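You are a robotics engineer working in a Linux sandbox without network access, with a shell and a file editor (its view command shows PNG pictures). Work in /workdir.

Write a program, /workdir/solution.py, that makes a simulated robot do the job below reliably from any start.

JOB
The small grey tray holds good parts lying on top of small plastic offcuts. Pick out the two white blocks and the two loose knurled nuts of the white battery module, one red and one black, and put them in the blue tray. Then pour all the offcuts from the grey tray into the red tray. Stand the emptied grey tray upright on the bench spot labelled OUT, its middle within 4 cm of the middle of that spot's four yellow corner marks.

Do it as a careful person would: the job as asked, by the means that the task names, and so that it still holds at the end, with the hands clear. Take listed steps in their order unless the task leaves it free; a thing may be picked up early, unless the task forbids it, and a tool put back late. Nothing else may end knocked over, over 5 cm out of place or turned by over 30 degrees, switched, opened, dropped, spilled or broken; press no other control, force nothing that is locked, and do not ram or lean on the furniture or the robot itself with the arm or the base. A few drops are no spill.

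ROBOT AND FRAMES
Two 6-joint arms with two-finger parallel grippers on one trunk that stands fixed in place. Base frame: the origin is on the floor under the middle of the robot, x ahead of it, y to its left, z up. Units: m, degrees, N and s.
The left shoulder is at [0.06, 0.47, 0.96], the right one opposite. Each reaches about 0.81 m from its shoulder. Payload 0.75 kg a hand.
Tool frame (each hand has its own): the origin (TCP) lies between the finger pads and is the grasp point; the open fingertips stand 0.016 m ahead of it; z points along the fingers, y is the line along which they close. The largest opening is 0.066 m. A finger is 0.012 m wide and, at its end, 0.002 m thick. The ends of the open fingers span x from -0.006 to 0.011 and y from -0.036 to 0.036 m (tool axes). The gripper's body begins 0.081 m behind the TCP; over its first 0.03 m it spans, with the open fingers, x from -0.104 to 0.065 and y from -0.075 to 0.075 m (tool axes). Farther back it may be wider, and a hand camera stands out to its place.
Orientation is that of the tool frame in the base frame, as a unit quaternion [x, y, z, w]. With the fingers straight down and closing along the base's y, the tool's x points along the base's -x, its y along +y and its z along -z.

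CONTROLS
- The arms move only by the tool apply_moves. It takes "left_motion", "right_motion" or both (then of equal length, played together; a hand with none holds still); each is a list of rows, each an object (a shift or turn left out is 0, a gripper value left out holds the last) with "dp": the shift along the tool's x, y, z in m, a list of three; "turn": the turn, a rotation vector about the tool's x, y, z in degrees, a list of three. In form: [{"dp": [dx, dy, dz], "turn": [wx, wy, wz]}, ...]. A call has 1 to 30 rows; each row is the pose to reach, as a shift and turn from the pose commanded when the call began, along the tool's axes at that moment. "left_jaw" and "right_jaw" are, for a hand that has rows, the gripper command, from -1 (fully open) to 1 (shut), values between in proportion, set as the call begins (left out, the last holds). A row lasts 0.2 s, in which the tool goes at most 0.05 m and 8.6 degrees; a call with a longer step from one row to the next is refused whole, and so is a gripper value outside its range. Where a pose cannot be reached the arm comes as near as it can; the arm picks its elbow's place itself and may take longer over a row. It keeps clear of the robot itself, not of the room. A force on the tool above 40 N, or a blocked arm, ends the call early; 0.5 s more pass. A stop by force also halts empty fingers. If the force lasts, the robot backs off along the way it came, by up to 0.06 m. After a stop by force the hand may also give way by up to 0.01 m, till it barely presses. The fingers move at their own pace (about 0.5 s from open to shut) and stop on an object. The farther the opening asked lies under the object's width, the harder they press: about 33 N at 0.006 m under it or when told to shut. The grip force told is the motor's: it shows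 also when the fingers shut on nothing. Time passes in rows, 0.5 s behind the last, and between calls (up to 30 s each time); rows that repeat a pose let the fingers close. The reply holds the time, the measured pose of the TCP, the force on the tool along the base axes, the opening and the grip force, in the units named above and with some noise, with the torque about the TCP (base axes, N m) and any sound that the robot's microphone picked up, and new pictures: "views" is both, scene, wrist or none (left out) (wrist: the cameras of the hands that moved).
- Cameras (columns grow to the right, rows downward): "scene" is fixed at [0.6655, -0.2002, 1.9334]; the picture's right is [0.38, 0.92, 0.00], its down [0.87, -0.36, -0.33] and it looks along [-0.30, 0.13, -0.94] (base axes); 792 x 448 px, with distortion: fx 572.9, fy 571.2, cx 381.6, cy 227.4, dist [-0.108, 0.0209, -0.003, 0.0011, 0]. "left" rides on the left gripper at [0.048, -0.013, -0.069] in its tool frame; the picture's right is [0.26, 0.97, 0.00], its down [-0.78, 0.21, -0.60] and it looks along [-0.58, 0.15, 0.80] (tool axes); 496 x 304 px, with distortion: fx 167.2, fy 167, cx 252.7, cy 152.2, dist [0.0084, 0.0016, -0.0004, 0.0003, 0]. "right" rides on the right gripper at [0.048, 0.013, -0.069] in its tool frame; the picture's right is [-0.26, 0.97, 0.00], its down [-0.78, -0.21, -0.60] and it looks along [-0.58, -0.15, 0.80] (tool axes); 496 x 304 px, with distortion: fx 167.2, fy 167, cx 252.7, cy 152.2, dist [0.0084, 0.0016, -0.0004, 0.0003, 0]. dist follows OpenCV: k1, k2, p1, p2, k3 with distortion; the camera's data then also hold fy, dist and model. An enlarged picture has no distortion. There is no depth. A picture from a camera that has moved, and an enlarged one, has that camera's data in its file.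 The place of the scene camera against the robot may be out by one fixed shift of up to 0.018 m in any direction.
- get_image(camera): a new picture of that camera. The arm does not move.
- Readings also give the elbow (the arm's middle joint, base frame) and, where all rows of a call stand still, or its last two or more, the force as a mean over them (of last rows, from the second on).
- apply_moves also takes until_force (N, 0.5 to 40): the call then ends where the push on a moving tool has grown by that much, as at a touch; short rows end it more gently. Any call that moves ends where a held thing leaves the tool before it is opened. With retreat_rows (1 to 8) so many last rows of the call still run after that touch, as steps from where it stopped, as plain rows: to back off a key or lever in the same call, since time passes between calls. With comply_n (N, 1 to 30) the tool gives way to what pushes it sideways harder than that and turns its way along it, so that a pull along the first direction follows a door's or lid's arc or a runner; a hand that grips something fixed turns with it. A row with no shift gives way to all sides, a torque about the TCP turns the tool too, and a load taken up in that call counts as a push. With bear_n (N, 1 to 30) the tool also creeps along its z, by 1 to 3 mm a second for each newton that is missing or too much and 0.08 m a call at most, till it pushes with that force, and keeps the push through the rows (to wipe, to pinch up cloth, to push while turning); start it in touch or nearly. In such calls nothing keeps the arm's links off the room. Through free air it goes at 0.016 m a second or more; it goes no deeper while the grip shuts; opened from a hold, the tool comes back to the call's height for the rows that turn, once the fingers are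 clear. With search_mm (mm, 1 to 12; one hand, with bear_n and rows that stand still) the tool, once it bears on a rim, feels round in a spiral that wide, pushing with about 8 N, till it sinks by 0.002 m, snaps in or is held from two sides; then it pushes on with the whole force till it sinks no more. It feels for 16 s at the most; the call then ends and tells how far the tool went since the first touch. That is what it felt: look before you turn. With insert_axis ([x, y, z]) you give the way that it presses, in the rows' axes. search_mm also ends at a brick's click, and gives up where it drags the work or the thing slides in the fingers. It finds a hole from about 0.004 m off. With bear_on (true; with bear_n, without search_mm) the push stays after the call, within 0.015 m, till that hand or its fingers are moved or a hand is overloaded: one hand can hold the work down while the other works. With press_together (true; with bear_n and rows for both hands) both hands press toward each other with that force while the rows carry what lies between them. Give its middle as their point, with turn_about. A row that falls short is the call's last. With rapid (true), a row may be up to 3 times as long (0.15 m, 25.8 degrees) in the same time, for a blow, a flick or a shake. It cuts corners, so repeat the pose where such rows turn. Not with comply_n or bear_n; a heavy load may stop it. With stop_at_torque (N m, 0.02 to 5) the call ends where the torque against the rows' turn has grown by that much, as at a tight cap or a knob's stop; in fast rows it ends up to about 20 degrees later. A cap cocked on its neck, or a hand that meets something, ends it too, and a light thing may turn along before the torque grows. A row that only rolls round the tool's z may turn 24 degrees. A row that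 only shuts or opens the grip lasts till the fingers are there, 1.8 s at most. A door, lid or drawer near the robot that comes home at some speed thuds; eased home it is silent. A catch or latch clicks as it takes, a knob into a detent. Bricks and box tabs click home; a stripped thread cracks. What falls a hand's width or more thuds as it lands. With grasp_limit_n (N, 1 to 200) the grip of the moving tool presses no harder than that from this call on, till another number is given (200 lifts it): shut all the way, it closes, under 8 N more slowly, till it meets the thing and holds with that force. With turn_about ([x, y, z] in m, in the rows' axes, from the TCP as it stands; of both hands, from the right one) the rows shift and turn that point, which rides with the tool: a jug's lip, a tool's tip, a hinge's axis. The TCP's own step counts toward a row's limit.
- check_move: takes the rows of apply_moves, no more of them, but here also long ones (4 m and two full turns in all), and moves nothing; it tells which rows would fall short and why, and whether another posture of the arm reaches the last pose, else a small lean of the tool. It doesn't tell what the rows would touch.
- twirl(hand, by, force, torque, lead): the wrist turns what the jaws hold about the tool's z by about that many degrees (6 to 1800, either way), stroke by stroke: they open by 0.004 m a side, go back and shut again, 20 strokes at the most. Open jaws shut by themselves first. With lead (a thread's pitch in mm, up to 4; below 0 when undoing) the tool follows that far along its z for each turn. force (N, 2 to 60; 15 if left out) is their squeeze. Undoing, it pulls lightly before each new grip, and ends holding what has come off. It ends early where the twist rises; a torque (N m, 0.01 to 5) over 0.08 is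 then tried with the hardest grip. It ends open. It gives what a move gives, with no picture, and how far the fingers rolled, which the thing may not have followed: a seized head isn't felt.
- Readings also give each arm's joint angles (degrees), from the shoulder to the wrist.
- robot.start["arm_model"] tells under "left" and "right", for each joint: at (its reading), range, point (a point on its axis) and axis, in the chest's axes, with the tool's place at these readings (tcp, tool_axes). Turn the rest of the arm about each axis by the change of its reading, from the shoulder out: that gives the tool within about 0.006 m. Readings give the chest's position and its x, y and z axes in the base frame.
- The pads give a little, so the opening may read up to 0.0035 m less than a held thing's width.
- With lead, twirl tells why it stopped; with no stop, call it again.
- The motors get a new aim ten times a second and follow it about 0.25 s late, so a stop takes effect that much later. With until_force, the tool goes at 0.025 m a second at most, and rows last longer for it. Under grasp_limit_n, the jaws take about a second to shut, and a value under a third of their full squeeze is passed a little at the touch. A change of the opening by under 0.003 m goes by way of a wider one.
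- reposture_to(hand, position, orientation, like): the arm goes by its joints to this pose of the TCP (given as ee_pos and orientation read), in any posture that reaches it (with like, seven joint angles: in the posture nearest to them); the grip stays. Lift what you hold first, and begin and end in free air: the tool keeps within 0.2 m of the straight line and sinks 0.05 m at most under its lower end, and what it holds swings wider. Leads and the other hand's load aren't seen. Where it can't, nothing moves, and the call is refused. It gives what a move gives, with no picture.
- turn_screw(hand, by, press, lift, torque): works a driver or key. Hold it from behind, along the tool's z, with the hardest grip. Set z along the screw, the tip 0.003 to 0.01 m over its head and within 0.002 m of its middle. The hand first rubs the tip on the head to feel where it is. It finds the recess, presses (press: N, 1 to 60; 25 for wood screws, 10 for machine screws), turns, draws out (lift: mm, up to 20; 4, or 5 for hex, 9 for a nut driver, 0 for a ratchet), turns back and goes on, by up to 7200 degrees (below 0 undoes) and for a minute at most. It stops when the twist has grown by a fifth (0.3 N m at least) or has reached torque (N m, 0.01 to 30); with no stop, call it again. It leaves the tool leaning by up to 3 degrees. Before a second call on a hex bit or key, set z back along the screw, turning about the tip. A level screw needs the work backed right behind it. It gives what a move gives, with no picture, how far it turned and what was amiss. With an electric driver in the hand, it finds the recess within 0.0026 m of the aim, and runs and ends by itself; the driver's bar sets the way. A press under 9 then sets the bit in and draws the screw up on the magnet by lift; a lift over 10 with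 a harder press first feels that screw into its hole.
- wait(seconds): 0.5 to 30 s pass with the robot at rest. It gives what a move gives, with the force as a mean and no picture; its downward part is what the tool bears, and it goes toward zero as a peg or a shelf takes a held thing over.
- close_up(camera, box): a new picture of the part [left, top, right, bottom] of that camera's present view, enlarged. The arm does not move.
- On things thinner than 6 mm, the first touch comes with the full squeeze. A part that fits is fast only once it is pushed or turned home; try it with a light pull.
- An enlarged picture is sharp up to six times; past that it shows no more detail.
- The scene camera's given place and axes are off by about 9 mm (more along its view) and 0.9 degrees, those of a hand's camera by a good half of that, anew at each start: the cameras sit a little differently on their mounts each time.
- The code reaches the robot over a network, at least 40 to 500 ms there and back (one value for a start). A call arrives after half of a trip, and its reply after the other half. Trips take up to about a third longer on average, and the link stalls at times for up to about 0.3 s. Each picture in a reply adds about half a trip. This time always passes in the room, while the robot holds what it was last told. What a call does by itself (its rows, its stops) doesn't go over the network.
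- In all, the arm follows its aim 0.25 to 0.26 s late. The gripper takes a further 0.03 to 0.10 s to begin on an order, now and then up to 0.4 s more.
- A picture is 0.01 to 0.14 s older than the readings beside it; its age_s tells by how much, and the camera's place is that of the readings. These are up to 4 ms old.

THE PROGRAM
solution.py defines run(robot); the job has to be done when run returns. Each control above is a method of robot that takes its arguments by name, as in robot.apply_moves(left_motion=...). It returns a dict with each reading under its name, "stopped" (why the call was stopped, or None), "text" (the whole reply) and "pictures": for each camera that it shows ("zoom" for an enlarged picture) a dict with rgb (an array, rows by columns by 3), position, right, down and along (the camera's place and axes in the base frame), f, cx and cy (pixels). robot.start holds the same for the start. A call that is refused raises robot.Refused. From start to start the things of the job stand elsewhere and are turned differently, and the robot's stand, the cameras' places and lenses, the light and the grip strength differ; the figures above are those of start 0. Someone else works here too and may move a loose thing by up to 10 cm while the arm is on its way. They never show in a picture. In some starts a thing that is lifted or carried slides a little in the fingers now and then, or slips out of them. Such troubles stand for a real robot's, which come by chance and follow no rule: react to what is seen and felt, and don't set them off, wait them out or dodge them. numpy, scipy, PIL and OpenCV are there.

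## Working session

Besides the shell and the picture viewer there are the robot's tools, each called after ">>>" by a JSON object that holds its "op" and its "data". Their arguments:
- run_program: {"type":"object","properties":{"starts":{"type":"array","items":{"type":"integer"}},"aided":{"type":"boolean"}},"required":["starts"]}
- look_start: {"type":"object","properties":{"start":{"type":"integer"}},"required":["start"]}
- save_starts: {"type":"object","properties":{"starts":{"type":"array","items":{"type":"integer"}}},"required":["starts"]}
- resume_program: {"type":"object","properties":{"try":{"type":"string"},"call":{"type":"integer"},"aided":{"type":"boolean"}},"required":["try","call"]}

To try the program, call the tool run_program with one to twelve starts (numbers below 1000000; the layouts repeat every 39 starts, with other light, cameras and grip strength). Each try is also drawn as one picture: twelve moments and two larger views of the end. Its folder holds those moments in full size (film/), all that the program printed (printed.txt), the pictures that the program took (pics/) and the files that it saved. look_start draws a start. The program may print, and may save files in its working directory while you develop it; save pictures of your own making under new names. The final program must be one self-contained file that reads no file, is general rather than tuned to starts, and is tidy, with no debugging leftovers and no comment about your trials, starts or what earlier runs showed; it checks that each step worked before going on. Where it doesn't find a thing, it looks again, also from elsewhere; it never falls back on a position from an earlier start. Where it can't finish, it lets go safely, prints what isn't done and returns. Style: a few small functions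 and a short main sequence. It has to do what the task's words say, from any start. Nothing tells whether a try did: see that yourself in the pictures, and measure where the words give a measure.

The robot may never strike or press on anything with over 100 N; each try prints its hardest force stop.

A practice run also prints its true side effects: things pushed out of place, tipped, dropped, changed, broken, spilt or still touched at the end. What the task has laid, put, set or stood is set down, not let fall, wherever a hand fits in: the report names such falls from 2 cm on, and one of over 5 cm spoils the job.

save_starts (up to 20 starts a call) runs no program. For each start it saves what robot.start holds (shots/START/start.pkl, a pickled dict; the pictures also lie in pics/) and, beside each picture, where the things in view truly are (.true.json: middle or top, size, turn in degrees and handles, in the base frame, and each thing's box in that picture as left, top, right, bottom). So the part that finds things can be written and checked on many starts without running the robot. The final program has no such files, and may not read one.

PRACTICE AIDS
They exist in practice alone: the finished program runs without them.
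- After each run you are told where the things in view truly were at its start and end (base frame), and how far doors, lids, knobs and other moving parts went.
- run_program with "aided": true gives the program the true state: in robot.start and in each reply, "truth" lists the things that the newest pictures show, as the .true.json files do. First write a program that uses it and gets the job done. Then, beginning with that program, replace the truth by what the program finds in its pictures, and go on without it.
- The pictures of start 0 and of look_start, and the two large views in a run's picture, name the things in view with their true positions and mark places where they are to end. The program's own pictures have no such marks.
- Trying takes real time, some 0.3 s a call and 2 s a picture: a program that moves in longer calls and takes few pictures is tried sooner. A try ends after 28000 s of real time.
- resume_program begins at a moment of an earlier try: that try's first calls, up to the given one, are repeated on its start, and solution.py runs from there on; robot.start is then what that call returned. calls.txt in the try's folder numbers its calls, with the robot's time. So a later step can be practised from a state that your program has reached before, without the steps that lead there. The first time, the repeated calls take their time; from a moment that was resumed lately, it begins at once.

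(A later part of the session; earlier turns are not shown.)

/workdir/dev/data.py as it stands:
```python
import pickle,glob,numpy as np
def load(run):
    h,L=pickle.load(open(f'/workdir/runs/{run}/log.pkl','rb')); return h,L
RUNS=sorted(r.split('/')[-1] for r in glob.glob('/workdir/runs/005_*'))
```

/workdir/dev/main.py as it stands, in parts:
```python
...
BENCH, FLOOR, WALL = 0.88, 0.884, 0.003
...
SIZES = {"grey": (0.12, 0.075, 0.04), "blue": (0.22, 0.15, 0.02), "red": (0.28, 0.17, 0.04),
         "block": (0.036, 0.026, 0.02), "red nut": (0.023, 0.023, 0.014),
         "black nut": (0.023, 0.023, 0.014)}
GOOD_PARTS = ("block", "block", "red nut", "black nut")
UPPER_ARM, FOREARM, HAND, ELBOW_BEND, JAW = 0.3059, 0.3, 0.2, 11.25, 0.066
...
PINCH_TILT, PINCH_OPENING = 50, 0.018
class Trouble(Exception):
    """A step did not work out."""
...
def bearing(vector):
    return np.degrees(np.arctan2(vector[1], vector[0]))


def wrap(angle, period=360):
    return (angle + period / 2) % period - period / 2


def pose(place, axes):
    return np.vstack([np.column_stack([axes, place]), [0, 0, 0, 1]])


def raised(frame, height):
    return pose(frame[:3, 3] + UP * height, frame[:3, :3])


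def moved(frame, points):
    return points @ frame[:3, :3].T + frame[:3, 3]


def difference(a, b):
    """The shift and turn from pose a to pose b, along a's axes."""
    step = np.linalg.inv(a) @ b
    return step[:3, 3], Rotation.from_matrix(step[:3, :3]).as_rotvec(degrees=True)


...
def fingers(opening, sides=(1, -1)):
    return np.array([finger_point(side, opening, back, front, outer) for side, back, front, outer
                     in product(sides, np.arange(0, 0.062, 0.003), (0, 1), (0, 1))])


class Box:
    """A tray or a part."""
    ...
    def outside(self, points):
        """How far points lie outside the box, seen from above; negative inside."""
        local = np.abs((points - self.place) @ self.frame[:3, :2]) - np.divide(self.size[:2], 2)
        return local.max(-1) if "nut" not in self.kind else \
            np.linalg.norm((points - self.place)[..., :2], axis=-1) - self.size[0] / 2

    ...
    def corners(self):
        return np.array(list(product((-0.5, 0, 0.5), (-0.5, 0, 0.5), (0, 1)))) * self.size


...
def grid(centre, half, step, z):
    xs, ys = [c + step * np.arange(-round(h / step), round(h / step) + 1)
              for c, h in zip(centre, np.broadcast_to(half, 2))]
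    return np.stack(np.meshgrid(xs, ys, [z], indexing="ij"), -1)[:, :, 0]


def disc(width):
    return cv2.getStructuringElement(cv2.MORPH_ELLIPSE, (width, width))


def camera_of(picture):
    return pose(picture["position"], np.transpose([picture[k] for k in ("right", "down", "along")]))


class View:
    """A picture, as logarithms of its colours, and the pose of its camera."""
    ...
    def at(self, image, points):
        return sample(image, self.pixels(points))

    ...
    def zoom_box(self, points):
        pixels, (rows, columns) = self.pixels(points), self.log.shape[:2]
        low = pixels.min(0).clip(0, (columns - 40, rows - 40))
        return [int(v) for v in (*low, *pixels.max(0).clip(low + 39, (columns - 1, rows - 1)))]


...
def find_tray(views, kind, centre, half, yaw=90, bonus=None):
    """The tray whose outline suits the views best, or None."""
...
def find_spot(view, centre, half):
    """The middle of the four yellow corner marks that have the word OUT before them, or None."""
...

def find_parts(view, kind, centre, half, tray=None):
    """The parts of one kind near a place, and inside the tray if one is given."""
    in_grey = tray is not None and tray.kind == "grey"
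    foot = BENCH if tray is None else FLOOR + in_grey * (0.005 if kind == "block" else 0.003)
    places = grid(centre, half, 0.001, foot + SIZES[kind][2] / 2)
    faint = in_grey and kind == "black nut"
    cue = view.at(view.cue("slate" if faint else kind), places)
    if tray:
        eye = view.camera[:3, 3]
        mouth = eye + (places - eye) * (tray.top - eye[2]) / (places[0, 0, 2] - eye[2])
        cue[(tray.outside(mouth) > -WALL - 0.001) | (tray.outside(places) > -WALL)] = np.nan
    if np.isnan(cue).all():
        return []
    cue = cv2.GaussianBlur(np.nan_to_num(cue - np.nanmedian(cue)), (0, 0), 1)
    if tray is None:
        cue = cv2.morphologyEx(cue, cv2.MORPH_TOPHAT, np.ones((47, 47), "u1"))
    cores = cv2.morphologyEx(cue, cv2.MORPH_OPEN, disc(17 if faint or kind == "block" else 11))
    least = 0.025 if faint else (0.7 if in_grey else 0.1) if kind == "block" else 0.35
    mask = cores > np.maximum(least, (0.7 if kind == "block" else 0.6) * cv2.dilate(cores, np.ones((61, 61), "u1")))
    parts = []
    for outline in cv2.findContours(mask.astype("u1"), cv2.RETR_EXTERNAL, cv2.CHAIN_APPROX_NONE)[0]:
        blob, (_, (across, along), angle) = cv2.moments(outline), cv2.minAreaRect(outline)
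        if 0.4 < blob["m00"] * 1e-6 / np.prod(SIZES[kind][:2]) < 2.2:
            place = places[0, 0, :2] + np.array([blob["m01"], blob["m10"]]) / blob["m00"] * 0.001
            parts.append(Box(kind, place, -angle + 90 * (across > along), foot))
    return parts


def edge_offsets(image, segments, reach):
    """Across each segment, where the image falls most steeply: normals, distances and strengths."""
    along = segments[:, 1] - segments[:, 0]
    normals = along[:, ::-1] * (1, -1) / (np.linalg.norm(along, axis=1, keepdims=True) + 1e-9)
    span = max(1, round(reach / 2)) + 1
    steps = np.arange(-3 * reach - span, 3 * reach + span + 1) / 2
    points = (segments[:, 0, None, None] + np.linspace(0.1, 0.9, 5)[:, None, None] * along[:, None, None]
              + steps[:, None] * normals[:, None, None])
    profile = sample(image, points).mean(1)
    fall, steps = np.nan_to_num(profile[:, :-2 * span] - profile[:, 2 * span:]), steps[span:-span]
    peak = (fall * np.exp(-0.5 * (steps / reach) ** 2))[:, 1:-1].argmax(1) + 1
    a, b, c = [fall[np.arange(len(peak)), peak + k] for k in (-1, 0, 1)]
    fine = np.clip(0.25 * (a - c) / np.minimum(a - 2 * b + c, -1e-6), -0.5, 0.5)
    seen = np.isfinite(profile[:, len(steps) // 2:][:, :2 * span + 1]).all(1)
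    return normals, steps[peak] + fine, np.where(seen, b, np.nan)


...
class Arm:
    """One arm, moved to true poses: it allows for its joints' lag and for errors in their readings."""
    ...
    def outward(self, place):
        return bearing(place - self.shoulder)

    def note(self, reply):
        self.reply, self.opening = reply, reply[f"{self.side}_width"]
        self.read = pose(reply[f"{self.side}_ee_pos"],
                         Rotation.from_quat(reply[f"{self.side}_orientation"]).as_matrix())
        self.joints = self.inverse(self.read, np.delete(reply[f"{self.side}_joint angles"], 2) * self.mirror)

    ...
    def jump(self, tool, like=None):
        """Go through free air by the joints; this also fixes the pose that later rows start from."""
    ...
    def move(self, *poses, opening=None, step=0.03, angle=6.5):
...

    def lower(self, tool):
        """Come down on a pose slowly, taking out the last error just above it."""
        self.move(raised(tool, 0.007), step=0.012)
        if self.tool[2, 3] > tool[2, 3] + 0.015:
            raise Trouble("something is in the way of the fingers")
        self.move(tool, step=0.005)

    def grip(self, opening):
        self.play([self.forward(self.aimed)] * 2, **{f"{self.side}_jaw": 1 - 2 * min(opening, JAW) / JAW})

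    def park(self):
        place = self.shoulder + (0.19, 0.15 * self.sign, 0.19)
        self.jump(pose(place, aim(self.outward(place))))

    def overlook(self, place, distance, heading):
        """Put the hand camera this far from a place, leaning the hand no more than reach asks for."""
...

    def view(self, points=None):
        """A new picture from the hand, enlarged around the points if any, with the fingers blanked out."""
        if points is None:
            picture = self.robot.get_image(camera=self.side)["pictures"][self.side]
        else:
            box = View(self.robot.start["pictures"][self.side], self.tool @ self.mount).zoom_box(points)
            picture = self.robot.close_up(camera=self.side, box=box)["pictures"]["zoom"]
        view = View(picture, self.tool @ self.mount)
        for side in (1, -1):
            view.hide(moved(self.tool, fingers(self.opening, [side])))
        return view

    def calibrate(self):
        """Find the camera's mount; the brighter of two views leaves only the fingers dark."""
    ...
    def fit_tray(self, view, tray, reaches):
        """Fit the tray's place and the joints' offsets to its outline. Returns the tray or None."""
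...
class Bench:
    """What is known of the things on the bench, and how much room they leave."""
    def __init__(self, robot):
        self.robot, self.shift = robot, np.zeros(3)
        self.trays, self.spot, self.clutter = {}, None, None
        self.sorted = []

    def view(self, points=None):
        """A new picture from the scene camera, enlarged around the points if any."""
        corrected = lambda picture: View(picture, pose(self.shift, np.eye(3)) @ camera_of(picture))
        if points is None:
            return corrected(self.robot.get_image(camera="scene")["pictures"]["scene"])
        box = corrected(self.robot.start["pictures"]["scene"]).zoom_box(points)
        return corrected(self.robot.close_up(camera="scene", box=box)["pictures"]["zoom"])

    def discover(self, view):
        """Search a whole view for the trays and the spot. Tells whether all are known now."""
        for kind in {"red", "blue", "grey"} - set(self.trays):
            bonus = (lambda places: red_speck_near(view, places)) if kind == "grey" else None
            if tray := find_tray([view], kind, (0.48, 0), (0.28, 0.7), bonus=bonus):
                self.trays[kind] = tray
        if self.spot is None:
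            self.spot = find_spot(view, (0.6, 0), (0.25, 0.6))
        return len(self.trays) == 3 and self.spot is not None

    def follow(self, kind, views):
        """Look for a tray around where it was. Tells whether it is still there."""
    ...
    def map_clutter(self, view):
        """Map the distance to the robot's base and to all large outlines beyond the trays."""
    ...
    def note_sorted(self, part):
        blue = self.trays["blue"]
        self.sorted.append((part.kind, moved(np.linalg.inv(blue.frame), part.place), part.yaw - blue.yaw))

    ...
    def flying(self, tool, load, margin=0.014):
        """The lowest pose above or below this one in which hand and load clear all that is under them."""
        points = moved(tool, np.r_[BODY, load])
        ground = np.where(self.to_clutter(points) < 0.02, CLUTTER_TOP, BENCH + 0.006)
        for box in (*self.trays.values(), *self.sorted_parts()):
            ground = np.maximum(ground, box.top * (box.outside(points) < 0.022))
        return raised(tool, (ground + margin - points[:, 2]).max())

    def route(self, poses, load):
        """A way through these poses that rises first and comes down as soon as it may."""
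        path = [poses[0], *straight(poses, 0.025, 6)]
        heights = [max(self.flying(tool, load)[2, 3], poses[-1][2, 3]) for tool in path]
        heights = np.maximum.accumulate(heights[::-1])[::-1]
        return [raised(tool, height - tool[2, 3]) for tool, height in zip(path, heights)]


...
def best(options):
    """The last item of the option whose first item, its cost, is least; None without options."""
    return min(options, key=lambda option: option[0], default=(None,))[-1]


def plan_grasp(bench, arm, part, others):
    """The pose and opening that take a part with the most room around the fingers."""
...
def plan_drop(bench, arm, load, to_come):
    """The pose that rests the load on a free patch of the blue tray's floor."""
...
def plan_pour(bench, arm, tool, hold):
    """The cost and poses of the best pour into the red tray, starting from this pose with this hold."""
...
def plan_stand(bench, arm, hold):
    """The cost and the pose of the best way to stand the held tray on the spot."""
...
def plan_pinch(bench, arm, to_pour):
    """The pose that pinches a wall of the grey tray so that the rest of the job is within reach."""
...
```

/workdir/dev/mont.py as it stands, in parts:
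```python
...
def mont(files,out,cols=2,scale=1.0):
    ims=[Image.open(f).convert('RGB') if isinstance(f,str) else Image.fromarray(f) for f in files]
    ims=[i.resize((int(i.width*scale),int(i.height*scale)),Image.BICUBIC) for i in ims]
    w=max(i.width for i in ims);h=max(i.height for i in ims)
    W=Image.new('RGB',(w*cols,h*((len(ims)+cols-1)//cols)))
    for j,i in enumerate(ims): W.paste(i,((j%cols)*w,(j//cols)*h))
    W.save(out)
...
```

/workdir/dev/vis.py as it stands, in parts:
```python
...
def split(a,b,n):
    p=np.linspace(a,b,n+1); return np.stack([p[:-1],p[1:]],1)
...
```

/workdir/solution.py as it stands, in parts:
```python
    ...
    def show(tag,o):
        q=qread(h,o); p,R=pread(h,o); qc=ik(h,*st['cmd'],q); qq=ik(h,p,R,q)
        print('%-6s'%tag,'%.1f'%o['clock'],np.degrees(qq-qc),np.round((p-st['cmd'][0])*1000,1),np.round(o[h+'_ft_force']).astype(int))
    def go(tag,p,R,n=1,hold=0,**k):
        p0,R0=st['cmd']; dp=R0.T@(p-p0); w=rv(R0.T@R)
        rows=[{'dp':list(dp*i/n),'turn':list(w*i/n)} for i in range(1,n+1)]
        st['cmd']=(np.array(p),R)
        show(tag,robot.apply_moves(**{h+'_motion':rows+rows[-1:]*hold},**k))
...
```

```bash
cd /workdir; cat > dev/t16.py <<'E'
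import sys,pickle,time; sys.path.insert(0,'/workdir/dev')
from data import *; from main import *; from mont import mont
np.set_printoptions(precision=1,suppress=True,linewidth=200)
TR=pickle.load(open('dev/layouts.pkl','rb')); ims=[]
for run in RUNS:
    h,L=load(run); D={}
    for t,c,o in L: D.setdefault(t,o)
    class Rb:
        start=D['start']
        def get_image(s,camera): return D[s.tag]
        def close_up(s,camera,box): return D[s.tag+'z']
    r=Rb(); arm=Arm(r,h); r.tag='a'; arm.note(D['a']); t0=time.time(); arm.calibrate(); T=np.array(TR[int(run.split('start')[1])]['scrap tray'][:2])
    print(run,'mount',arm.mount[:3,3]*1e3,'%.1fs'%(time.time()-t0))
    v=arm.view(); t0=time.time(); tray=find_tray([v],'grey',T+.01,.14); print(' search',(tray.place[:2]-T)*1e3,tray.yaw,'%.1fs'%(time.time()-t0))
    for tag in 'a b bz c cz e ez h hz j k l'.split():
        r.tag=tag[0]; arm.note(D[tag[0]]); v=arm.view(None if len(tag)==1 else moved(tray.frame,tray.corners())); t0=time.time()
        new=arm.fit_tray(v,tray,(10,6,4,2,2) if len(tag)==1 else (8,5,3,3))
        if new is None: print(' ',tag,'FAIL'); continue
        tray=new; s=''
        for kind in('block','red nut','black nut'):
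            s+=' '+kind[:3]+''.join(str((p.place-tray.place)[:2]*1e3)+('%.0f'%(p.yaw%180))*(kind=='block') for p in find_parts(v,kind,tray.place,.07,tray))
        print(' %-2s'%tag,(tray.place[:2]-T)*1e3,'%.1f'%tray.yaw,s,'%.1fs'%(time.time()-t0))
E
python dev/t16.py
```

```text
005_start1 mount [ 41.9  -9.6 -67.2] 0.3s
 search [ 2. -6.] 85 0.1s
 a  [-3.7 -8.1] 88.9  blo[ 1. 35.]90[  1.2 -36.2]90 red[16.  -3.4] bla 0.2s
 b  [-4.5 -4.1] 89.3  blo[ 1.1 36.1]90[  0.3 -34.5]90 red[16.4 -2.5] bla 0.2s
 bz [-4.6 -3.1] 89.4  blo[ 1.1 36.1]90[  0.3 -34.8]90 red[16.2 -2.4] bla[-13.  -3.] 0.1s
 c  [-4.6 -2.6] 89.5  blo[ 1.  36.7]90[  1.4 -36.5]90 red[16.2 -2.5] bla 0.1s
 cz [-4.9 -2.3] 89.5  blo[ 0.3 29.1]0[  0.8 -36.1]90 red[16.4 -2.4] bla 0.1s
 e  [-5.4 -2.9] 89.7  blo[-0.5 23.8]172[  0.  -42.1]90 red[16.1 -5.6] bla 0.2s
 ez [-5.7 -2.4] 89.4  blo[-0.6 23.6]90 red[17.  -5.8] bla[-16.   -5.9] 0.1s
 h  [-5.5  0.6] 90.0  blo[-2.2 41.6]90[ -3.2 -31.2]90 red bla 0.2s
 hz [-6.4  0.4] 90.5  blo[ -3.8 -30.9]90 red[12.2  3.3] bla 0.1s
 j  [-2.2  0.5] 88.9  blo red[20.3  1.3] bla 0.1s
 k  [-2.6  0. ] 89.9  blo red[20.7  2.8] bla 0.2s
  l FAIL
005_start15 mount [ 33.5 -11.7 -57.1] 0.2s
 search [ -2. -10.] 95 0.1s
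 a  [-0.6 -3.7] 88.8  blo[ 0.8 35.7]90[  0.2 -35.7]90 red[15.7 -3.1] bla[-16.   -1.6] 0.1s
 b  [-1.1  1.2] 88.9  blo[ 1.4 36.7]90[ -1.1 -33.3]90 red[16.  -2.7] bla[-15.5  -1.1] 0.1s
 bz [-2.1  3.1] 88.9  blo[ 1.4 36.7]90[ -1.1 -33.7]90 red[15.9 -2.7] bla[-15.7  -1.4] 0.1s
 c  [-2.3  3.1] 89.0  blo[ 0.9 37.5]90[  0.5 -36.2]90 red[16.  -2.8] bla[-16.2  -1.1] 0.2s
 cz [-2.7  3.4] 88.9  blo[-0.7 35.5]90[ -0.  -35.2]90 red[16.2 -2.6] bla[-16.1  -1.2] 0.1s
 e  [-2.9  3.4] 89.0  blo[ 0.3 28.7]90[ -0.1 -41.6]90 red[16.7 -6.8] bla[-14.7  -6.2] 0.2s
 ez [-3.   3.3] 89.0  blo[ 0.3 22.6]170 red[16.9 -5.5] bla[-15.5  -5.8] 0.2s
 h  [-1.1  5. ] 88.4  blo[-2.  40.1]90[ -2.9 -30.2]90 red[13.3  3.1] bla[-18.8   5.6] 0.2s
 hz [-1.8  3.6] 89.3  blo[ -3.  -29.8]90 red[15.1  2.6] bla[-17.6   4.6] 0.1s
 j  [0.5 5.1] 87.3  blo red[20.3  0.9] bla 0.2s
 k  [0.6 4.6] 88.8  blo red[25.1  3.9] bla 0.2s
  l FAIL
005_start18 mount [ 48.   -6.5 -68.1] 0.2s
 search [ 2. -6.] 95 0.1s
 a  [-9.9 -4.2] 92.0  blo[  3.5 -36.2]90[-0.2 35.1]90 red[15.7 -2. ] bla[-14.3  -3.1] 0.1s
 b  [-6.6 -2.9] 92.3  blo[  4.2 -36.6]90[-0.4 35.2]94 red[15.8 -1.9] bla[-14.8  -2.7] 0.1s
 bz [-6.7 -1.1] 92.3  blo[  4.2 -36.3]90[ 0.  35.4]90 red[16.  -1.6] bla[-14.8  -3. ] 0.1s
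 c  [-4.8 -1.4] 91.9  blo[  3.3 -36.8]90[-0.6 35.5]97 red[15.8 -1.7] bla[-15.4  -2.9] 0.1s
 cz [-3.7 -1.2] 91.8  blo[  3.3 -36.9]90[-0.3 35.7]93 red[16.1 -1.9] bla[-15.2  -2.7] 0.1s
 e  [-2.7 -3.1] 91.7  blo[  1.5 -41.3]90[-1.4 29.2]90 red[16. -4.] bla[-15.5  -5.1] 0.1s
 ez [-2.  -3.2] 92.1  blo[-2.3 24.5]90 red[16.6 -6.3] bla[-16.8  -6.8] 0.1s
  h FAIL
 hz [-4.6 -0. ] 91.7  blo[ -0.3 -32.6]90[-2.7 27. ]0 red[15.5 -1.7] bla[-16.3  -1.2] 0.1s
 j  [ 2.2 -1.5] 88.8  blo red[20.5 -0.8] bla 0.1s
 k  [ 2.2 -1.3] 88.8  blo red[20.9  0.5] bla 0.1s
  l FAIL
005_start3 mount [ 47.1  13.2 -67.2] 0.2s
 search [ 2. -6.] 95 0.1s
 a  [-1.3 -3.6] 91.7  blo[  3.  -36.9]90[-0.5 34.2]90 red[15.4 -2.1] bla[-14.5  -4. ] 0.1s
 b  [ 0.9 -1.3] 91.6  blo[  4.1 -37.9]90[ 0.5 33.4]90 red[16.2 -2.5] bla[-15.2  -3.2] 0.1s
 bz [ 1.4 -0.1] 91.6  blo[  3.9 -37.7]90[ 0.5 34.2]90 red[15.9 -2. ] bla[-14.9  -3.9] 0.1s
 c  [2.4 0. ] 91.7  blo[  3.7 -37.8]90[ 0.  34.4]95 red[16. -2.] bla[-14.8  -3.8] 0.1s
 cz [3.4 1. ] 92.0  blo[  3.6 -38. ]90[-0.1 34.2]93 red[16.1 -2. ] bla[-15.3  -3.5] 0.1s
 e  [ 4.2 -0.5] 92.2  blo[ -1.  -42.2]90[-2.9 27.1]90 red bla 0.2s
 ez [ 4.3 -0.8] 92.1  blo[-3.7 23.4]90 red bla[-18.5  -6.9] 0.1s
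 h  [3.1 3.4] 91.6  blo[  1.9 -31. ]90[-0.9 40.8]95 red[16.7  2.6] bla 0.1s
 hz [2.7 2. ] 91.7  blo[ -0.3 -32.1]104 red[16.9  2.6] bla[-14.8   1.7] 0.1s
 j  [8.3 2.8] 90.5  blo red[20.2 -1.5] bla 0.2s
 k  [9.2 2.9] 90.5  blo red[22.8  1.3] bla 0.2s
  l FAIL
```

```bash
cd /workdir; cat > dev/t17.py <<'E'
import sys; sys.path.insert(0,'/workdir/dev')
from data import *; from mont import mont
ims=[]
for run in RUNS:
    h,L=load(run); D={}
    for t,c,o in L: D.setdefault(t,o)
    for t in('bz','cz'):
        p=D[t]['pictures']['zoom']; ims.append(p['rgb'])
print(ims[0].shape); mont(ims,'dev/a.png',4,.75)
E
python dev/t17.py
```

```text
(305, 496, 3)
```

View /workdir/dev/a.png

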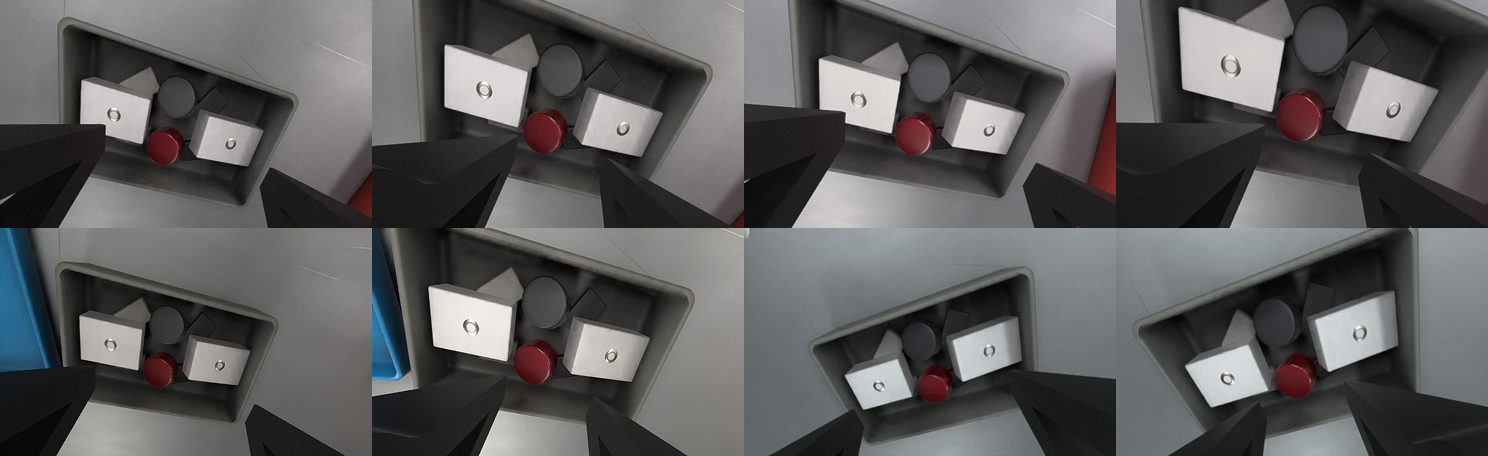

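```bash
cd /workdir; python - <<'E'
s=open('dev/main.py').read()
a=s.index('def find_parts'); b=s.index('def edge_offsets')
s=s[:a]+'''def find_parts(view, kind, centre, half, tray=None):
    """The parts of one kind near a place, inside the tray if one is given: nuts by outline, blocks by top."""
    block, in_grey = kind == "block", tray is not None and tray.kind == "grey"
    foot = BENCH if tray is None else FLOOR + in_grey * (0.005 if block else 0.003)
    places = grid(centre, half, 0.001, foot + SIZES[kind][2] * (1 if block else 0.5))
    faint = in_grey and kind == "black nut"
    cue = view.at(view.cue("slate" if faint else kind), places)
    if tray:
        eye = view.camera[:3, 3]
        mouth = eye + (places - eye) * max(0, tray.top - eye[2], key=abs) / (places[0, 0, 2] - eye[2])
        cue[(tray.outside(mouth) > -WALL - 0.001) | (tray.outside(places) > -WALL)] = np.nan
    if np.isnan(cue).all():
        return []
    cue = cv2.GaussianBlur(np.nan_to_num(cue - np.nanmedian(cue)), (0, 0), 1)
    if block:
        cue = cv2.morphologyEx(cue, cv2.MORPH_CLOSE, disc(7))
    if tray is None:
        cue = cv2.morphologyEx(cue, cv2.MORPH_TOPHAT, np.ones((47, 47), "u1"))
    cores = cv2.morphologyEx(cue, cv2.MORPH_OPEN, disc(17 if faint or block else 11))
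    least = 0.025 if faint else (0.7 if in_grey else 0.1) if block else 0.35
    peaks = cv2.dilate(cores, np.ones((41, 41), "u1"))
    mask = cores > np.maximum(least, np.maximum(0.6 * peaks, (peaks - 0.16) * block))
    parts = []
    for outline in cv2.findContours(mask.astype("u1"), cv2.RETR_EXTERNAL, cv2.CHAIN_APPROX_NONE)[0]:
        blob, (_, (across, along), angle) = cv2.moments(outline), cv2.minAreaRect(outline)
        if 0.4 < blob["m00"] * 1e-6 / np.prod(SIZES[kind][:2]) < 2.2:
            place = places[0, 0, :2] + np.array([blob["m01"], blob["m10"]]) / blob["m00"] * 0.001
            parts.append(Box(kind, place, -angle + 90 * (across > along), foot))
    return parts


'''+s[b:]
s=s.replace("max(0, tray.top - eye[2], key=abs)","(tray.top - eye[2])")
open('dev/main.py','w').write(s)
E
sed -i "s/'a b bz c cz e ez h hz j k l'/'a bz cz ez hz'/" dev/t16.py; python dev/t16.py
```

```text
005_start1 mount [ 41.9  -9.6 -67.2] 0.3s
 search [ 2. -6.] 85 0.1s
 a  [-3.7 -8.1] 88.9  blo[-0.6 32.6]90[ -0.7 -34.8]90 red[16.  -3.4] bla 0.1s
 bz [-4.6 -3.3] 89.4  blo[ -1.8 -33. ]90[-1.3 31.8]90 red[16.2 -2.4] bla[-13.  -3.] 0.1s
 cz [-4.8 -2.2] 89.4  blo[ -0.3 -34.3]90[-1.  31.7]90 red[16.4 -2.4] bla 0.1s
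 ez [-5.9 -2.1] 89.2  blo[-0.4 29.9]90 red[16.9 -5.9] bla[-16.   -5.9] 0.1s
 hz [-4.6 -1.8] 89.8  blo[ -0.7 -41.7]0 red bla 0.1s
005_start15 mount [ 33.5 -11.7 -57.1] 0.3s
 search [ -2. -10.] 95 0.1s
 a  [-0.6 -3.7] 88.8  blo[-1.  32.6]90[ -0.8 -34.7]90 red[15.7 -3.1] bla[-16.   -1.6] 0.1s
 bz [-2.3  2.9] 89.0  blo[-0.9 31.9]90[ -2.2 -33.1]90 red[15.9 -2.6] bla[-15.7  -1.4] 0.1s
 cz [-2.7  3.3] 88.9  blo[-0.7 31.3]90[ -0.7 -34.3]90 red[16.2 -2.6] bla[-16.1  -1.2] 0.1s
 ez [-3.5  3.2] 89.0  blo[-0.3 31.8]90 red[16.9 -5.5] bla[-15.5  -5.8] 0.1s
 hz [-1.6  3.1] 89.2  blo[ -0.8 -35.1]90 red[14.9  2.4] bla[-17.6   4.6] 0.1s
005_start18 mount [ 48.   -6.5 -68.1] 0.2s
 search [ 2. -6.] 95 0.1s
 a  [-9.9 -4.2] 92.0  blo[  1.6 -34.3]90[-2. 33.]90 red[15.7 -2. ] bla[-14.3  -3.1] 0.1s
 bz [-7.1 -0.9] 92.3  blo[  1.5 -34.5]90[-2.5 32.1]90 red[16.  -1.6] bla[-14.5  -3. ] 0.1s
 cz [-4.4 -1.4] 91.8  blo[  1.2 -34.4]90[-2.4 31.6]90 red[16.1 -1.9] bla[-15.2  -2.7] 0.1s
 ez [-2.9 -2.8] 92.2  blo[-1.8 31.2]90 red[16.6 -6.3] bla[-16.8  -6.8] 0.1s
 hz [-5.5  0.4] 91.7  blo[  0.8 -36.6]90[-1.6 19.1]0 red[15.5 -1.8] bla[-16.3  -1.2] 0.1s
005_start3 mount [ 47.1  13.2 -67.2] 0.2s
 search [ 2. -6.] 95 0.1s
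 a  [-1.3 -3.6] 91.7  blo[  1.1 -34.7]90[-2.4 31.9]90 red[15.4 -2.1] bla[-14.5  -4. ] 0.1s
 bz [1.4 0.3] 91.6  blo[  0.7 -35. ]90[-2.5 31.4]90 red[15.9 -1.9] bla[-14.9  -3.9] 0.1s
 cz [2.9 0.9] 91.9  blo[  0.7 -35. ]90[-2.5 31.2]98 red[16.1 -1.9] bla[-15.3  -3.5] 0.1s
 ez [ 3.6 -0.3] 92.1  blo[-1.5 30.4]90 red bla[-18.5  -6.9] 0.1s
 hz [1.4 1.2] 91.8  blo[  0.6 -35.5]90 red[16.9  2.6] bla[-14.7   1.8] 0.1s
```

```bash
cd /workdir; cat >> dev/main.py <<'E'


# ---------------------------------------------------------------- steps

def survey(bench, arms):
    """Find the trays and the spot, from the hands too if the scene camera misses one."""
    for arm in arms:
        arm.park()
    if any(bench.discover(bench.view()) for _ in range(2)):
        return
    for arm, y in product(arms, (0.3, 0.0)):
        place = np.array([0.5, y * arm.sign, BENCH])
        arm.jump(arm.overlook(place, 0.36, arm.outward(place)))
        picture = bench.robot.get_image(camera=arm.side)["pictures"][arm.side]
        arm.park()
        if bench.discover(View(picture, camera_of(picture))):
            return
    raise Trouble("the three trays and the spot are not all in sight")


def look_into(bench, arm):
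    """Find the grey tray from straight above, wherever it is now, and return a close view into it."""
    for attempt in range(4):
        old = bench.trays["grey"]
        heading = arm.outward(old.place) + wrap(old.yaw - 90 - arm.outward(old.place), 180)
        arm.go(arm.overlook(old.place, 0.175 + 0.03 * (attempt > 1), heading), JAW)
        view = arm.view()
        found = find_tray([view], "grey", old.place, 0.14, old.yaw)
        tray = found and arm.fit_tray(view, found, (10, 6, 4, 2, 2))
        bench.trays["grey"] = tray or found or old
        if tray and np.linalg.norm(tray.place - old.place) < 0.035:
            return look_closely(bench, arm)
    raise Trouble("the grey tray is not where it was seen")


def look_closely(bench, arm):
    """Check the grey tray's place and the arm's offsets in an enlarged view, and return that."""
    old = bench.trays["grey"]
    view = arm.view(moved(old.frame, old.corners() * 1.15))
    tray = arm.fit_tray(view, old, (12, 8, 5, 3, 3))
    if tray is None or np.linalg.norm(tray.place - old.place) > 0.012:
        raise Trouble("the grey tray has moved")
    bench.trays["grey"] = tray
    return view


def align(bench, arm):
    """Bring the scene camera in line with the hand by the spot's marks, and map the clutter."""
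    arm.go(arm.overlook(bench.spot, 0.28, arm.outward(bench.spot)), JAW)
    spot = find_spot(arm.view(), bench.spot, 0.06)
    if spot is not None:
        bench.shift += spot - bench.spot
        for kind in ("red", "blue"):
            bench.trays[kind] = Box(kind, bench.trays[kind].place + spot - bench.spot, bench.trays[kind].yaw)
        bench.spot = spot
    bench.map_clutter(bench.overview())


def parts_in(view, tray):
    return [part for kind in dict.fromkeys(GOOD_PARTS) for part in find_parts(view, kind, tray.place, 0.075, tray)]


def take(bench, arm, part, others):
    """Grasp a part after a second look from just above it. Returns its corners in the tool frame."""
    plan = plan_grasp(bench, arm, part, others)
    if plan is None:
        raise Trouble(f"no room for the fingers around the {part.kind}")
    tool, opening, width = plan
    arm.go(bench.flying(tool, fingers(opening)), opening)
    view = look_closely(bench, arm)
    again = find_parts(view, part.kind, part.place, 0.04, bench.trays["grey"])
    seen = best((np.linalg.norm(new.place - part.place), new) for new in again)
    if seen is None or np.linalg.norm(seen.place - part.place) > 0.012:
        raise Trouble(f"the {part.kind} is not where it was seen")
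    tool[:3, 3] += seen.place - part.place
    arm.lower(tool)
    arm.grip(0)
    load = moved(np.linalg.inv(arm.tool) @ Box(part.kind, seen.place, part.yaw, part.place[2]).frame, part.corners())
    if not 0.01 < arm.opening < width + 0.005:
        raise Trouble(f"the fingers have not closed on the {part.kind}")
    return load


def put(bench, arm, kind, load, to_come):
    """Carry the held part to the blue tray and set it down there."""
    held = arm.opening
    for _ in range(4):
        tool = plan_drop(bench, arm, load, to_come)
        if tool is None:
            raise Trouble("no free patch of the blue tray is within reach")
        arm.move(*bench.route([arm.tool, raised(tool, 0.03)], load))
        if bench.follow("blue", [bench.view(), arm.view()]):
            break
    arm.lower(tool)
    if arm.opening < held - 0.004:
        raise Trouble(f"the {kind} has slipped out")
    arm.grip(held + 0.012)
    bench.note_sorted(Box(kind, moved(arm.tool, load.mean(0)), bearing(-arm.tool[:3, 0])))
    arm.move(raised(arm.tool, 0.035))


def sort_parts(bench, arm):
    """Move the good parts from the grey tray to the blue one, blocks first."""
    for _ in range(8):
        left = list(GOOD_PARTS)
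        for kind, *_ in bench.sorted:
            left.remove(kind)
        if not left:
            return
        try:
            view = look_into(bench, arm)
            parts = [part for part in parts_in(view, bench.trays["grey"]) if part.kind in left]
            if not parts:
                raise Trouble("no good part is seen in the grey tray")
            put(bench, arm, parts[0].kind, take(bench, arm, parts[0], parts[1:]), len(left) - 1)
        except Trouble as trouble:
            print("Trying again:", trouble)
            arm.grip(arm.opening + 0.012)
            arm.move(bench.flying(arm.tool, fingers(arm.opening)))


def pinch(bench, arm, to_pour):
    """Pinch a wall of the grey tray. Returns the tray's pose in the tool frame."""
    look_into(bench, arm)
    tool = plan_pinch(bench, arm, to_pour)
    if tool is None:
        raise Trouble("no wall of the grey tray can be pinched")
    local = np.linalg.inv(bench.trays["grey"].frame) @ tool
    arm.go(raised(tool, 0.045), PINCH_OPENING)
    look_closely(bench, arm)
    arm.lower(bench.trays["grey"].frame @ local)
    arm.grip(0)
    return np.linalg.inv(arm.tool) @ bench.trays.pop("grey").frame


def pour(bench, arm, hold):
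    """Empty the held tray into the red one and turn it upright again."""
    load, origin = moved(hold, Box("grey", (0, 0), 0).corners()), arm.tool
    _, path = plan_pour(bench, arm, origin, hold)
    arm.move(*bench.route([origin, path[0]], load))
    arm.move(*path)
    arm.move(*path[-2:-5:-1], *path[-3:])
    arm.move(*path[::-1])


def stand(bench, arm, hold):
    """Set the held tray down on the spot and let go."""
    load = moved(hold, Box("grey", (0, 0), 0).corners())
    _, tool = plan_stand(bench, arm, hold)
    arm.move(*bench.route([arm.tool, raised(tool, 0.03)], load))
    arm.lower(raised(tool, -0.003))
    arm.grip(PINCH_OPENING)
    arm.move(raised(tool, 0.045))


def run(robot):
    bench, arms = Bench(robot), [Arm(robot, side) for side in ("left", "right")]
    try:
        survey(bench, arms)
        grey = bench.trays["grey"]
        arm = arms[int(grey.place[1] < 0)]
        arm.jump(arm.overlook(grey.place, 0.175, 0))
        arm.calibrate()
        look_into(bench, arm)
        align(bench, arm)
        sort_parts(bench, arm)
        hold = pinch(bench, arm, True)
        pour(bench, arm, hold)
        stand(bench, arm, hold)
        arm.park()
    except Trouble as trouble:
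        print("Not done:", trouble)
E
python - <<'E'
s=open('/workdir/dev/main.py').read()
s=s.replace('''    def lower(self, tool):''','''    def go(self, tool, opening):
        """Move the empty hand to a pose over the bench, never lower than where it begins or ends."""
        start = self.tool
        height = max(start[2, 3], tool[2, 3])
        self.move(*[raised(end, height - end[2, 3]) for end in (start, tool)], tool, opening=opening)

    def lower(self, tool):''')
s=s.replace('''    def view(self, points=None):
        """A new picture from the scene camera, enlarged around the points if any."""
        corrected = lambda picture: View(picture, pose(self.shift, np.eye(3)) @ camera_of(picture))
        if points is None:
            return corrected(self.robot.get_image(camera="scene")["pictures"]["scene"])
        box = corrected(self.robot.start["pictures"]["scene"]).zoom_box(points)
        return corrected(self.robot.close_up(camera="scene", box=box)["pictures"]["zoom"])
''','''    def corrected(self, picture):
        return View(picture, pose(self.shift, np.eye(3)) @ camera_of(picture))

    def view(self, points=None):
        """A new picture from the scene camera, enlarged around the points if any."""
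        if points is None:
            return self.corrected(self.robot.get_image(camera="scene")["pictures"]["scene"])
        box = self.corrected(self.robot.start["pictures"]["scene"]).zoom_box(points)
        return self.corrected(self.robot.close_up(camera="scene", box=box)["pictures"]["zoom"])
''')
s=s.replace('''        for kind in {"red", "blue", "grey"} - set(self.trays):
''','''        self.overview = self.overview or view.picture
        for kind in {"red", "blue", "grey"} - set(self.trays):
''')
s=s.replace("self.trays, self.spot, self.clutter = {}, None, None","self.trays, self.spot, self.clutter, self.overview = {}, None, None, None")
s=s.replace("bench.map_clutter(bench.overview())","bench.map_clutter(bench.corrected(bench.overview))")
open('/workdir/dev/main.py','w').write(s)
E
cat > dev/tail.py <<'E'


# ---- development logging
import pickle as _pk, traceback as _tb, time as _time
np.set_printoptions(precision=1, suppress=True, linewidth=220)
_LOG, _LINES = [], []
def _say(*a):
    _LINES.append(' '.join(str(x) for x in a))
class _Rb:
    def __init__(s, r): s.r, s.start, s.Refused, s.clock = r, r.start, r.Refused, 0
    def __getattr__(s, n):
        def f(**k):
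            o = getattr(s.r, n)(**k); s.clock = o.get('clock', s.clock); _LOG.append((n, k, o)); return o
        return f
def _wrap(owner, name, show):
    g = owner if isinstance(owner, dict) else None
    f = g[name] if g else getattr(owner, name)
    def w(*a, **k):
        t = _time.process_time()
        try: r = f(*a, **k)
        except Trouble as e:
            _say('#%d' % len(_LOG), name, 'TROUBLE', e); raise
        s = show(r, *a, **k)
        if s is not None: _say('#%d' % len(_LOG), '%.0fs' % _R[0].clock, name, s, ('cpu %.1f' % (_time.process_time() - t)) * (_time.process_time() - t > 1.5))
        return r
    if g: g[name] = w
    else: setattr(owner, name, w)
_R = [None]
_bx = lambda b: 'None' if b is None else '%s%s%.0f' % (b.kind, b.place[:2] * 1e3, b.yaw)
_tl = lambda t: 'None' if t is None else '%s h%.0f t%.0f' % (t[:3, 3] * 1e3, bearing(t[:3, 2] - t[:3, 0]), np.degrees(np.arccos(-t[2, 2])))
_err = lambda arm, t: 'err %s %s F%s' % ((arm.tool[:3, 3] - t[:3, 3]) * 1e3, difference(t, arm.tool)[1], np.round(arm.reply[arm.side + '_ft_force']).astype(int))
G = globals()
_wrap(Arm, 'move', lambda r, arm, *p, **k: _tl(p[-1]) + ' ' + _err(arm, p[-1]) + ' w%.1f' % (arm.opening * 1e3))
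_wrap(Arm, 'jump', lambda r, arm, t, *a: _tl(t) + ' ' + _err(arm, t))
_wrap(Arm, 'grip', lambda r, arm, o: '%.1f -> %.1f %s' % (o * 1e3, arm.opening * 1e3, _tl(arm.tool)))
_wrap(Arm, 'calibrate', lambda r, arm: str(arm.mount[:3, 3] * 1e3))
_wrap(Arm, 'fit_tray', lambda r, arm, *a: _bx(r) + ' off %s' % arm.offsets)
_wrap(Bench, 'follow', lambda r, b, k, v: '%s %s' % (r, _bx(b.trays[k])))
_wrap(Bench, 'discover', lambda r, b, v: ' '.join(map(_bx, b.trays.values())) + ' spot %s' % (None if b.spot is None else b.spot[:2] * 1e3))
_wrap(G, 'find_parts', lambda r, v, k, *a: ' '.join(map(_bx, r)) if r else None)
_wrap(G, 'align', lambda r, b, *a: 'shift %s spot %s' % (b.shift * 1e3, b.spot * 1e3))
_wrap(G, 'plan_grasp', lambda r, *a: 'None' if r is None else _tl(r[0]) + ' o%.0f' % (r[1] * 1e3))
_wrap(G, 'plan_drop', lambda r, *a: _tl(r))
_wrap(G, 'plan_pinch', lambda r, *a: _tl(r))
_run = run
def run(robot):
    _R[0] = r = _Rb(robot)
    try: _run(r)
    except Exception: print(_tb.format_exc()[-900:])
    finally:
        open('log.txt', 'w').write('\n'.join(_LINES) + '\n')
        _pk.dump((robot.start, _LOG), open('log.pkl', 'wb'))
        print('calls', len(_LOG), 'clock', r.clock)
E
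cat > dev/build.sh <<'E'
cd /workdir; if [ "$1" = final ]; then cp dev/main.py solution.py; else cat dev/main.py dev/tail.py > solution.py; fi; python -c "import ast;ast.parse(open('/workdir/solution.py').read())"
E
sh dev/build.sh
```

```text
(no output)
```

>>> {"op": "run_program", "data": {"starts": [1]}}

```text
start 1: the program ran to its end; ended at 47 s after 39 calls; force stops 0; side effects: none; picture: runs/009_start1/film.png
truly, at the start (base frame, m): spacer block middle [0.42, 0.066, 0.9], turned 90.0 degrees; busbar tray top [0.439, -0.156, 0.884], turned 168.0 degrees; spacer block middle [0.42, 0.135, 0.898], turned 89.0 degrees; knurled terminal nut middle [0.436, 0.098, 0.894], turned 89.0 degrees; knurled terminal nut middle [0.404, 0.099, 0.894], turned 92.0 degrees; scrap tray middle [0.42, 0.1, 0.9], turned 90.0 degrees; reject tray middle [0.423, 0.409, 0.9], turned 91.0 degrees; plastic offcut middle [0.435, 0.075, 0.887], turned 90.0 degrees; plastic offcut middle [0.435, 0.12, 0.887], turned 110.0 degrees; plastic offcut middle [0.405, 0.075, 0.887], turned 130.0 degrees; plastic offcut middle [0.405, 0.12, 0.887], turned 150.0 degrees; outfeed spot top [0.64, 0.13, 0.88], turned 90.0 degrees; sponge middle [0.6, -0.375, 0.896]; knurled terminal nut middle [0.604, 0.4, 0.946], turned -87.0 degrees; busbar tray middle [0.439, -0.156, 0.89], turned 168.0 degrees
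truly, at the end (base frame, m): spacer block middle [0.438, -0.111, 0.894], turned 123.0 degrees; busbar tray top [0.439, -0.156, 0.884], turned 168.0 degrees; spacer block middle [0.42, 0.135, 0.898], turned 89.0 degrees; knurled terminal nut middle [0.436, 0.098, 0.894], turned 89.0 degrees; knurled terminal nut middle [0.404, 0.099, 0.894], turned 92.0 degrees; scrap tray middle [0.42, 0.1, 0.9], turned 90.0 degrees; reject tray middle [0.423, 0.409, 0.9], turned 91.0 degrees; plastic offcut middle [0.435, 0.075, 0.887], turned 90.0 degrees; plastic offcut middle [0.435, 0.12, 0.887], turned 110.0 degrees; plastic offcut middle [0.405, 0.075, 0.887], turned 130.0 degrees; plastic offcut middle [0.405, 0.12, 0.887], turned 150.0 degrees; outfeed spot top [0.64, 0.13, 0.88], turned 90.0 degrees; busbar tray middle [0.439, -0.156, 0.89], turned 168.0 degrees; battery module middle [0.658, -0.126, 0.913], turned 83.0 degrees; sponge middle [0.6, -0.375, 0.896]; hex key middle [0.73, -0.36, 0.882], turned 110.0 degrees
truly, parts that move: test button slides from 0 (shut) to 3 (open) mm: -0 at the start, -0 to -0 on the way, -0 at the end; probe switch turns from 0 (shut) to 90 (open) degrees: 0 at the start, 0 to 0 on the way, 0 at the end; emergency stop button slides from 0 (shut) to 8 (open) mm: 0 at the start, 0 to 0 on the way, 0 at the end
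Trying again: a move is out of reach
Trying again: a move is out of reach
Trying again: a move is out of reach
Trying again: a move is out of reach
Trying again: a move is out of reach
Trying again: a move is out of reach
Trying again: a move is out of reach
Not done: a move is out of reach
calls 39 clock 46.7
```

```bash
cd /workdir; head -50 runs/009_start1/log.txt
```

```text
#1 2s jump [ 250.  620. 1150.] h38 t0 err [-2.1 -2.1  5.9] [ 0.1 -1.   0.2] F[10  4  8] 
#2 4s jump [ 250. -620. 1150.] h-38 t0 err [-2.8  3.1  5.5] [ 0.1 -1.2 -0.5] F[ 9 -6  9] 
#3 4s discover blue[ 426. -144.]170 grey[408. 112.]90 red[414. 420.]90 spot [624. 142.] 
#4 8s jump [410.5 112.  980. ] h0 t0 err [0.3 0.1 1.2] [ 0.2 -0.3  0. ] F[-13  14  -4] 
#5 8s calibrate [ 41.9  -9.6 -67.3] 
#6 10s move [410.5 112.  980. ] h0 t0 err [ 0.1 -0.2 -1.4] [-0.2  0.2 -0.1] F[ 3 -2  6] w66.1 
#7 10s fit_tray grey[411.3  99.7]89 off [ 0.6  0.2 -0.7 -1.8  3.1 -0.1] 
#8 10s fit_tray grey[412.  100.8]89 off [ 0.4  0.3 -0.7 -1.3  3.  -0.2] 
#9 13s move [ 544.3  188.4 1060.8] h-30 t20 err [-0.4 -0.3 -1.3] [ 0.1  0.2 -0. ] F[ 24 -16   8] w66.1 
#10 13s align shift [  6. -12.   0.] spot [630. 130. 880.] 
#11 16s move [414.5 100.7 980. ] h-1 t0 err [-0.3 -0.5 -0.9] [-0.1 -0.2 -0.3] F[ 19 -19   4] w66.1 
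#12 16s fit_tray grey[413.3  99.6]90 off [ 0.5  0.2 -0.6 -1.4  2.7 -0.3] 
#13 16s fit_tray grey[414.2  98.8]90 off [ 0.5  0.2 -0.6 -1.5  2.5 -0.4] 
#13 16s find_parts block[413.7  64.3]-90 block[412.7 130.9]-90 
#13 16s find_parts red nut[430.2  96.4]-45 
#13 16s find_parts black nut[399.7  97.1]-45 
#13 16s plan_grasp [413.7  61.  912.5] h-90 t0 o34 
#14 21s move [413.7  61.  950. ] h-90 t0 err [0.7 0.4 2.4] [-0.1 -0.1 -0.1] F[ 16 -19   4] w33.8 
#15 21s fit_tray grey[414.8  99.3]90 off [ 0.5  0.1 -0.6 -1.5  2.4 -0.4] 
#15 21s find_parts block[414.2  64.4]90 
#16 22s move [414.2  61.1 919.5] h-90 t0 err [ 0.1  0.1 -1. ] [-0.1 -0.2  0.2] F[ 3 -1  5] w33.8 
#17 24s move [414.2  61.1 912.5] h-90 t0 err [-0.3  0.1 -0.8] [0.4 0.3 0. ] F[-1  1  5] w33.8 
#18 25s grip 0.0 -> 24.7 [413.8  61.  911.4] h-90 t1 
#18 25s plan_drop [ 436.2 -113.   914.8] h-57 t35 
#19 28s move [ 436.2 -113.   944.8] h-57 t35 err [-1.3  1.8 -1.9] [ 0.2  0.5 -0.1] F[-14  26  -4] w24.7 
#21 28s follow True blue[ 432. -162.]170 
#22 30s move [ 436.2 -113.   921.8] h-57 t35 err [ 0.3  0.9 -6. ] [-0.2  0.6 -0.2] F[ 3 -3  6] w24.7 
#23 31s move [ 436.2 -113.   914.8] h-57 t35 err [ 0.2  0.1 -0.8] [-0.1  0.1  0. ] F[ 20 -30   3] w24.7 
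#24 32s grip 36.7 -> 36.9 [ 435.4 -112.2  912.5] h-57 t35 
#25 33s move [ 435.4 -112.2  947.5] h-57 t35 err [-0.4 -0.6  0.9] [ 0.2 -0.3  0.2] F[-15  25  -4] w36.9 
#25 move TROUBLE a move is out of reach
#26 34s grip 48.9 -> 48.6 [ 434.6 -112.6  947.9] h-58 t35 
#27 35s move [ 434.6 -112.6  935.8] h-58 t35 err [-0.1  0.5 -7.8] [-0.3  0.6  0.1] F[ 21 -32   1] w48.6 
#27 move TROUBLE a move is out of reach
#28 36s grip 60.6 -> 60.8 [ 434.4 -112.2  929.7] h-57 t34 
#29 37s move [ 434.4 -112.2  935.9] h-57 t34 err [ 0.5 -0.2  3.6] [-0.1 -0.2 -0. ] F[-16  26  -4] w60.8 
#29 move TROUBLE a move is out of reach
#30 38s grip 72.8 -> 65.7 [ 433.7 -113.9  939.9] h-58 t34 
#31 39s move [ 433.7 -113.9  935.8] h-58 t34 err [ 0.5 -0.1 -2.4] [-0.1  0.1  0. ] F[  7 -11  -6] w65.7 
#31 move TROUBLE a move is out of reach
#32 40s grip 77.7 -> 65.7 [ 434.  -114.   934.3] h-58 t34 
#33 41s move [ 434.  -114.   935.8] h-58 t34 err [-0.  -0.1  3.5] [ 0.1 -0.1  0. ] F[ 2 -3 -8] w65.7 
#33 move TROUBLE a move is out of reach
#34 42s grip 77.7 -> 65.7 [ 434.  -113.9  940.6] h-58 t35 
#35 43s move [ 434.  -113.9  935.8] h-58 t35 err [-0.1  0.2 -1.5] [-0.1 -0.1 -0. ] F[ 20 -32   1] w65.7 
#35 move TROUBLE a move is out of reach
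#36 44s grip 77.7 -> 65.7 [ 433.9 -113.6  934.4] h-58 t35 
#37 45s move [ 433.9 -113.6  935.7] h-58 t35 err [ 0.6 -0.8  8.8] [-0.  -0.7 -0.1] F[ 17 -27   1] w65.7 
#37 move TROUBLE a move is out of reach
#38 46s grip 77.7 -> 65.7 [ 434.3 -114.2  941. ] h-58 t35 
```

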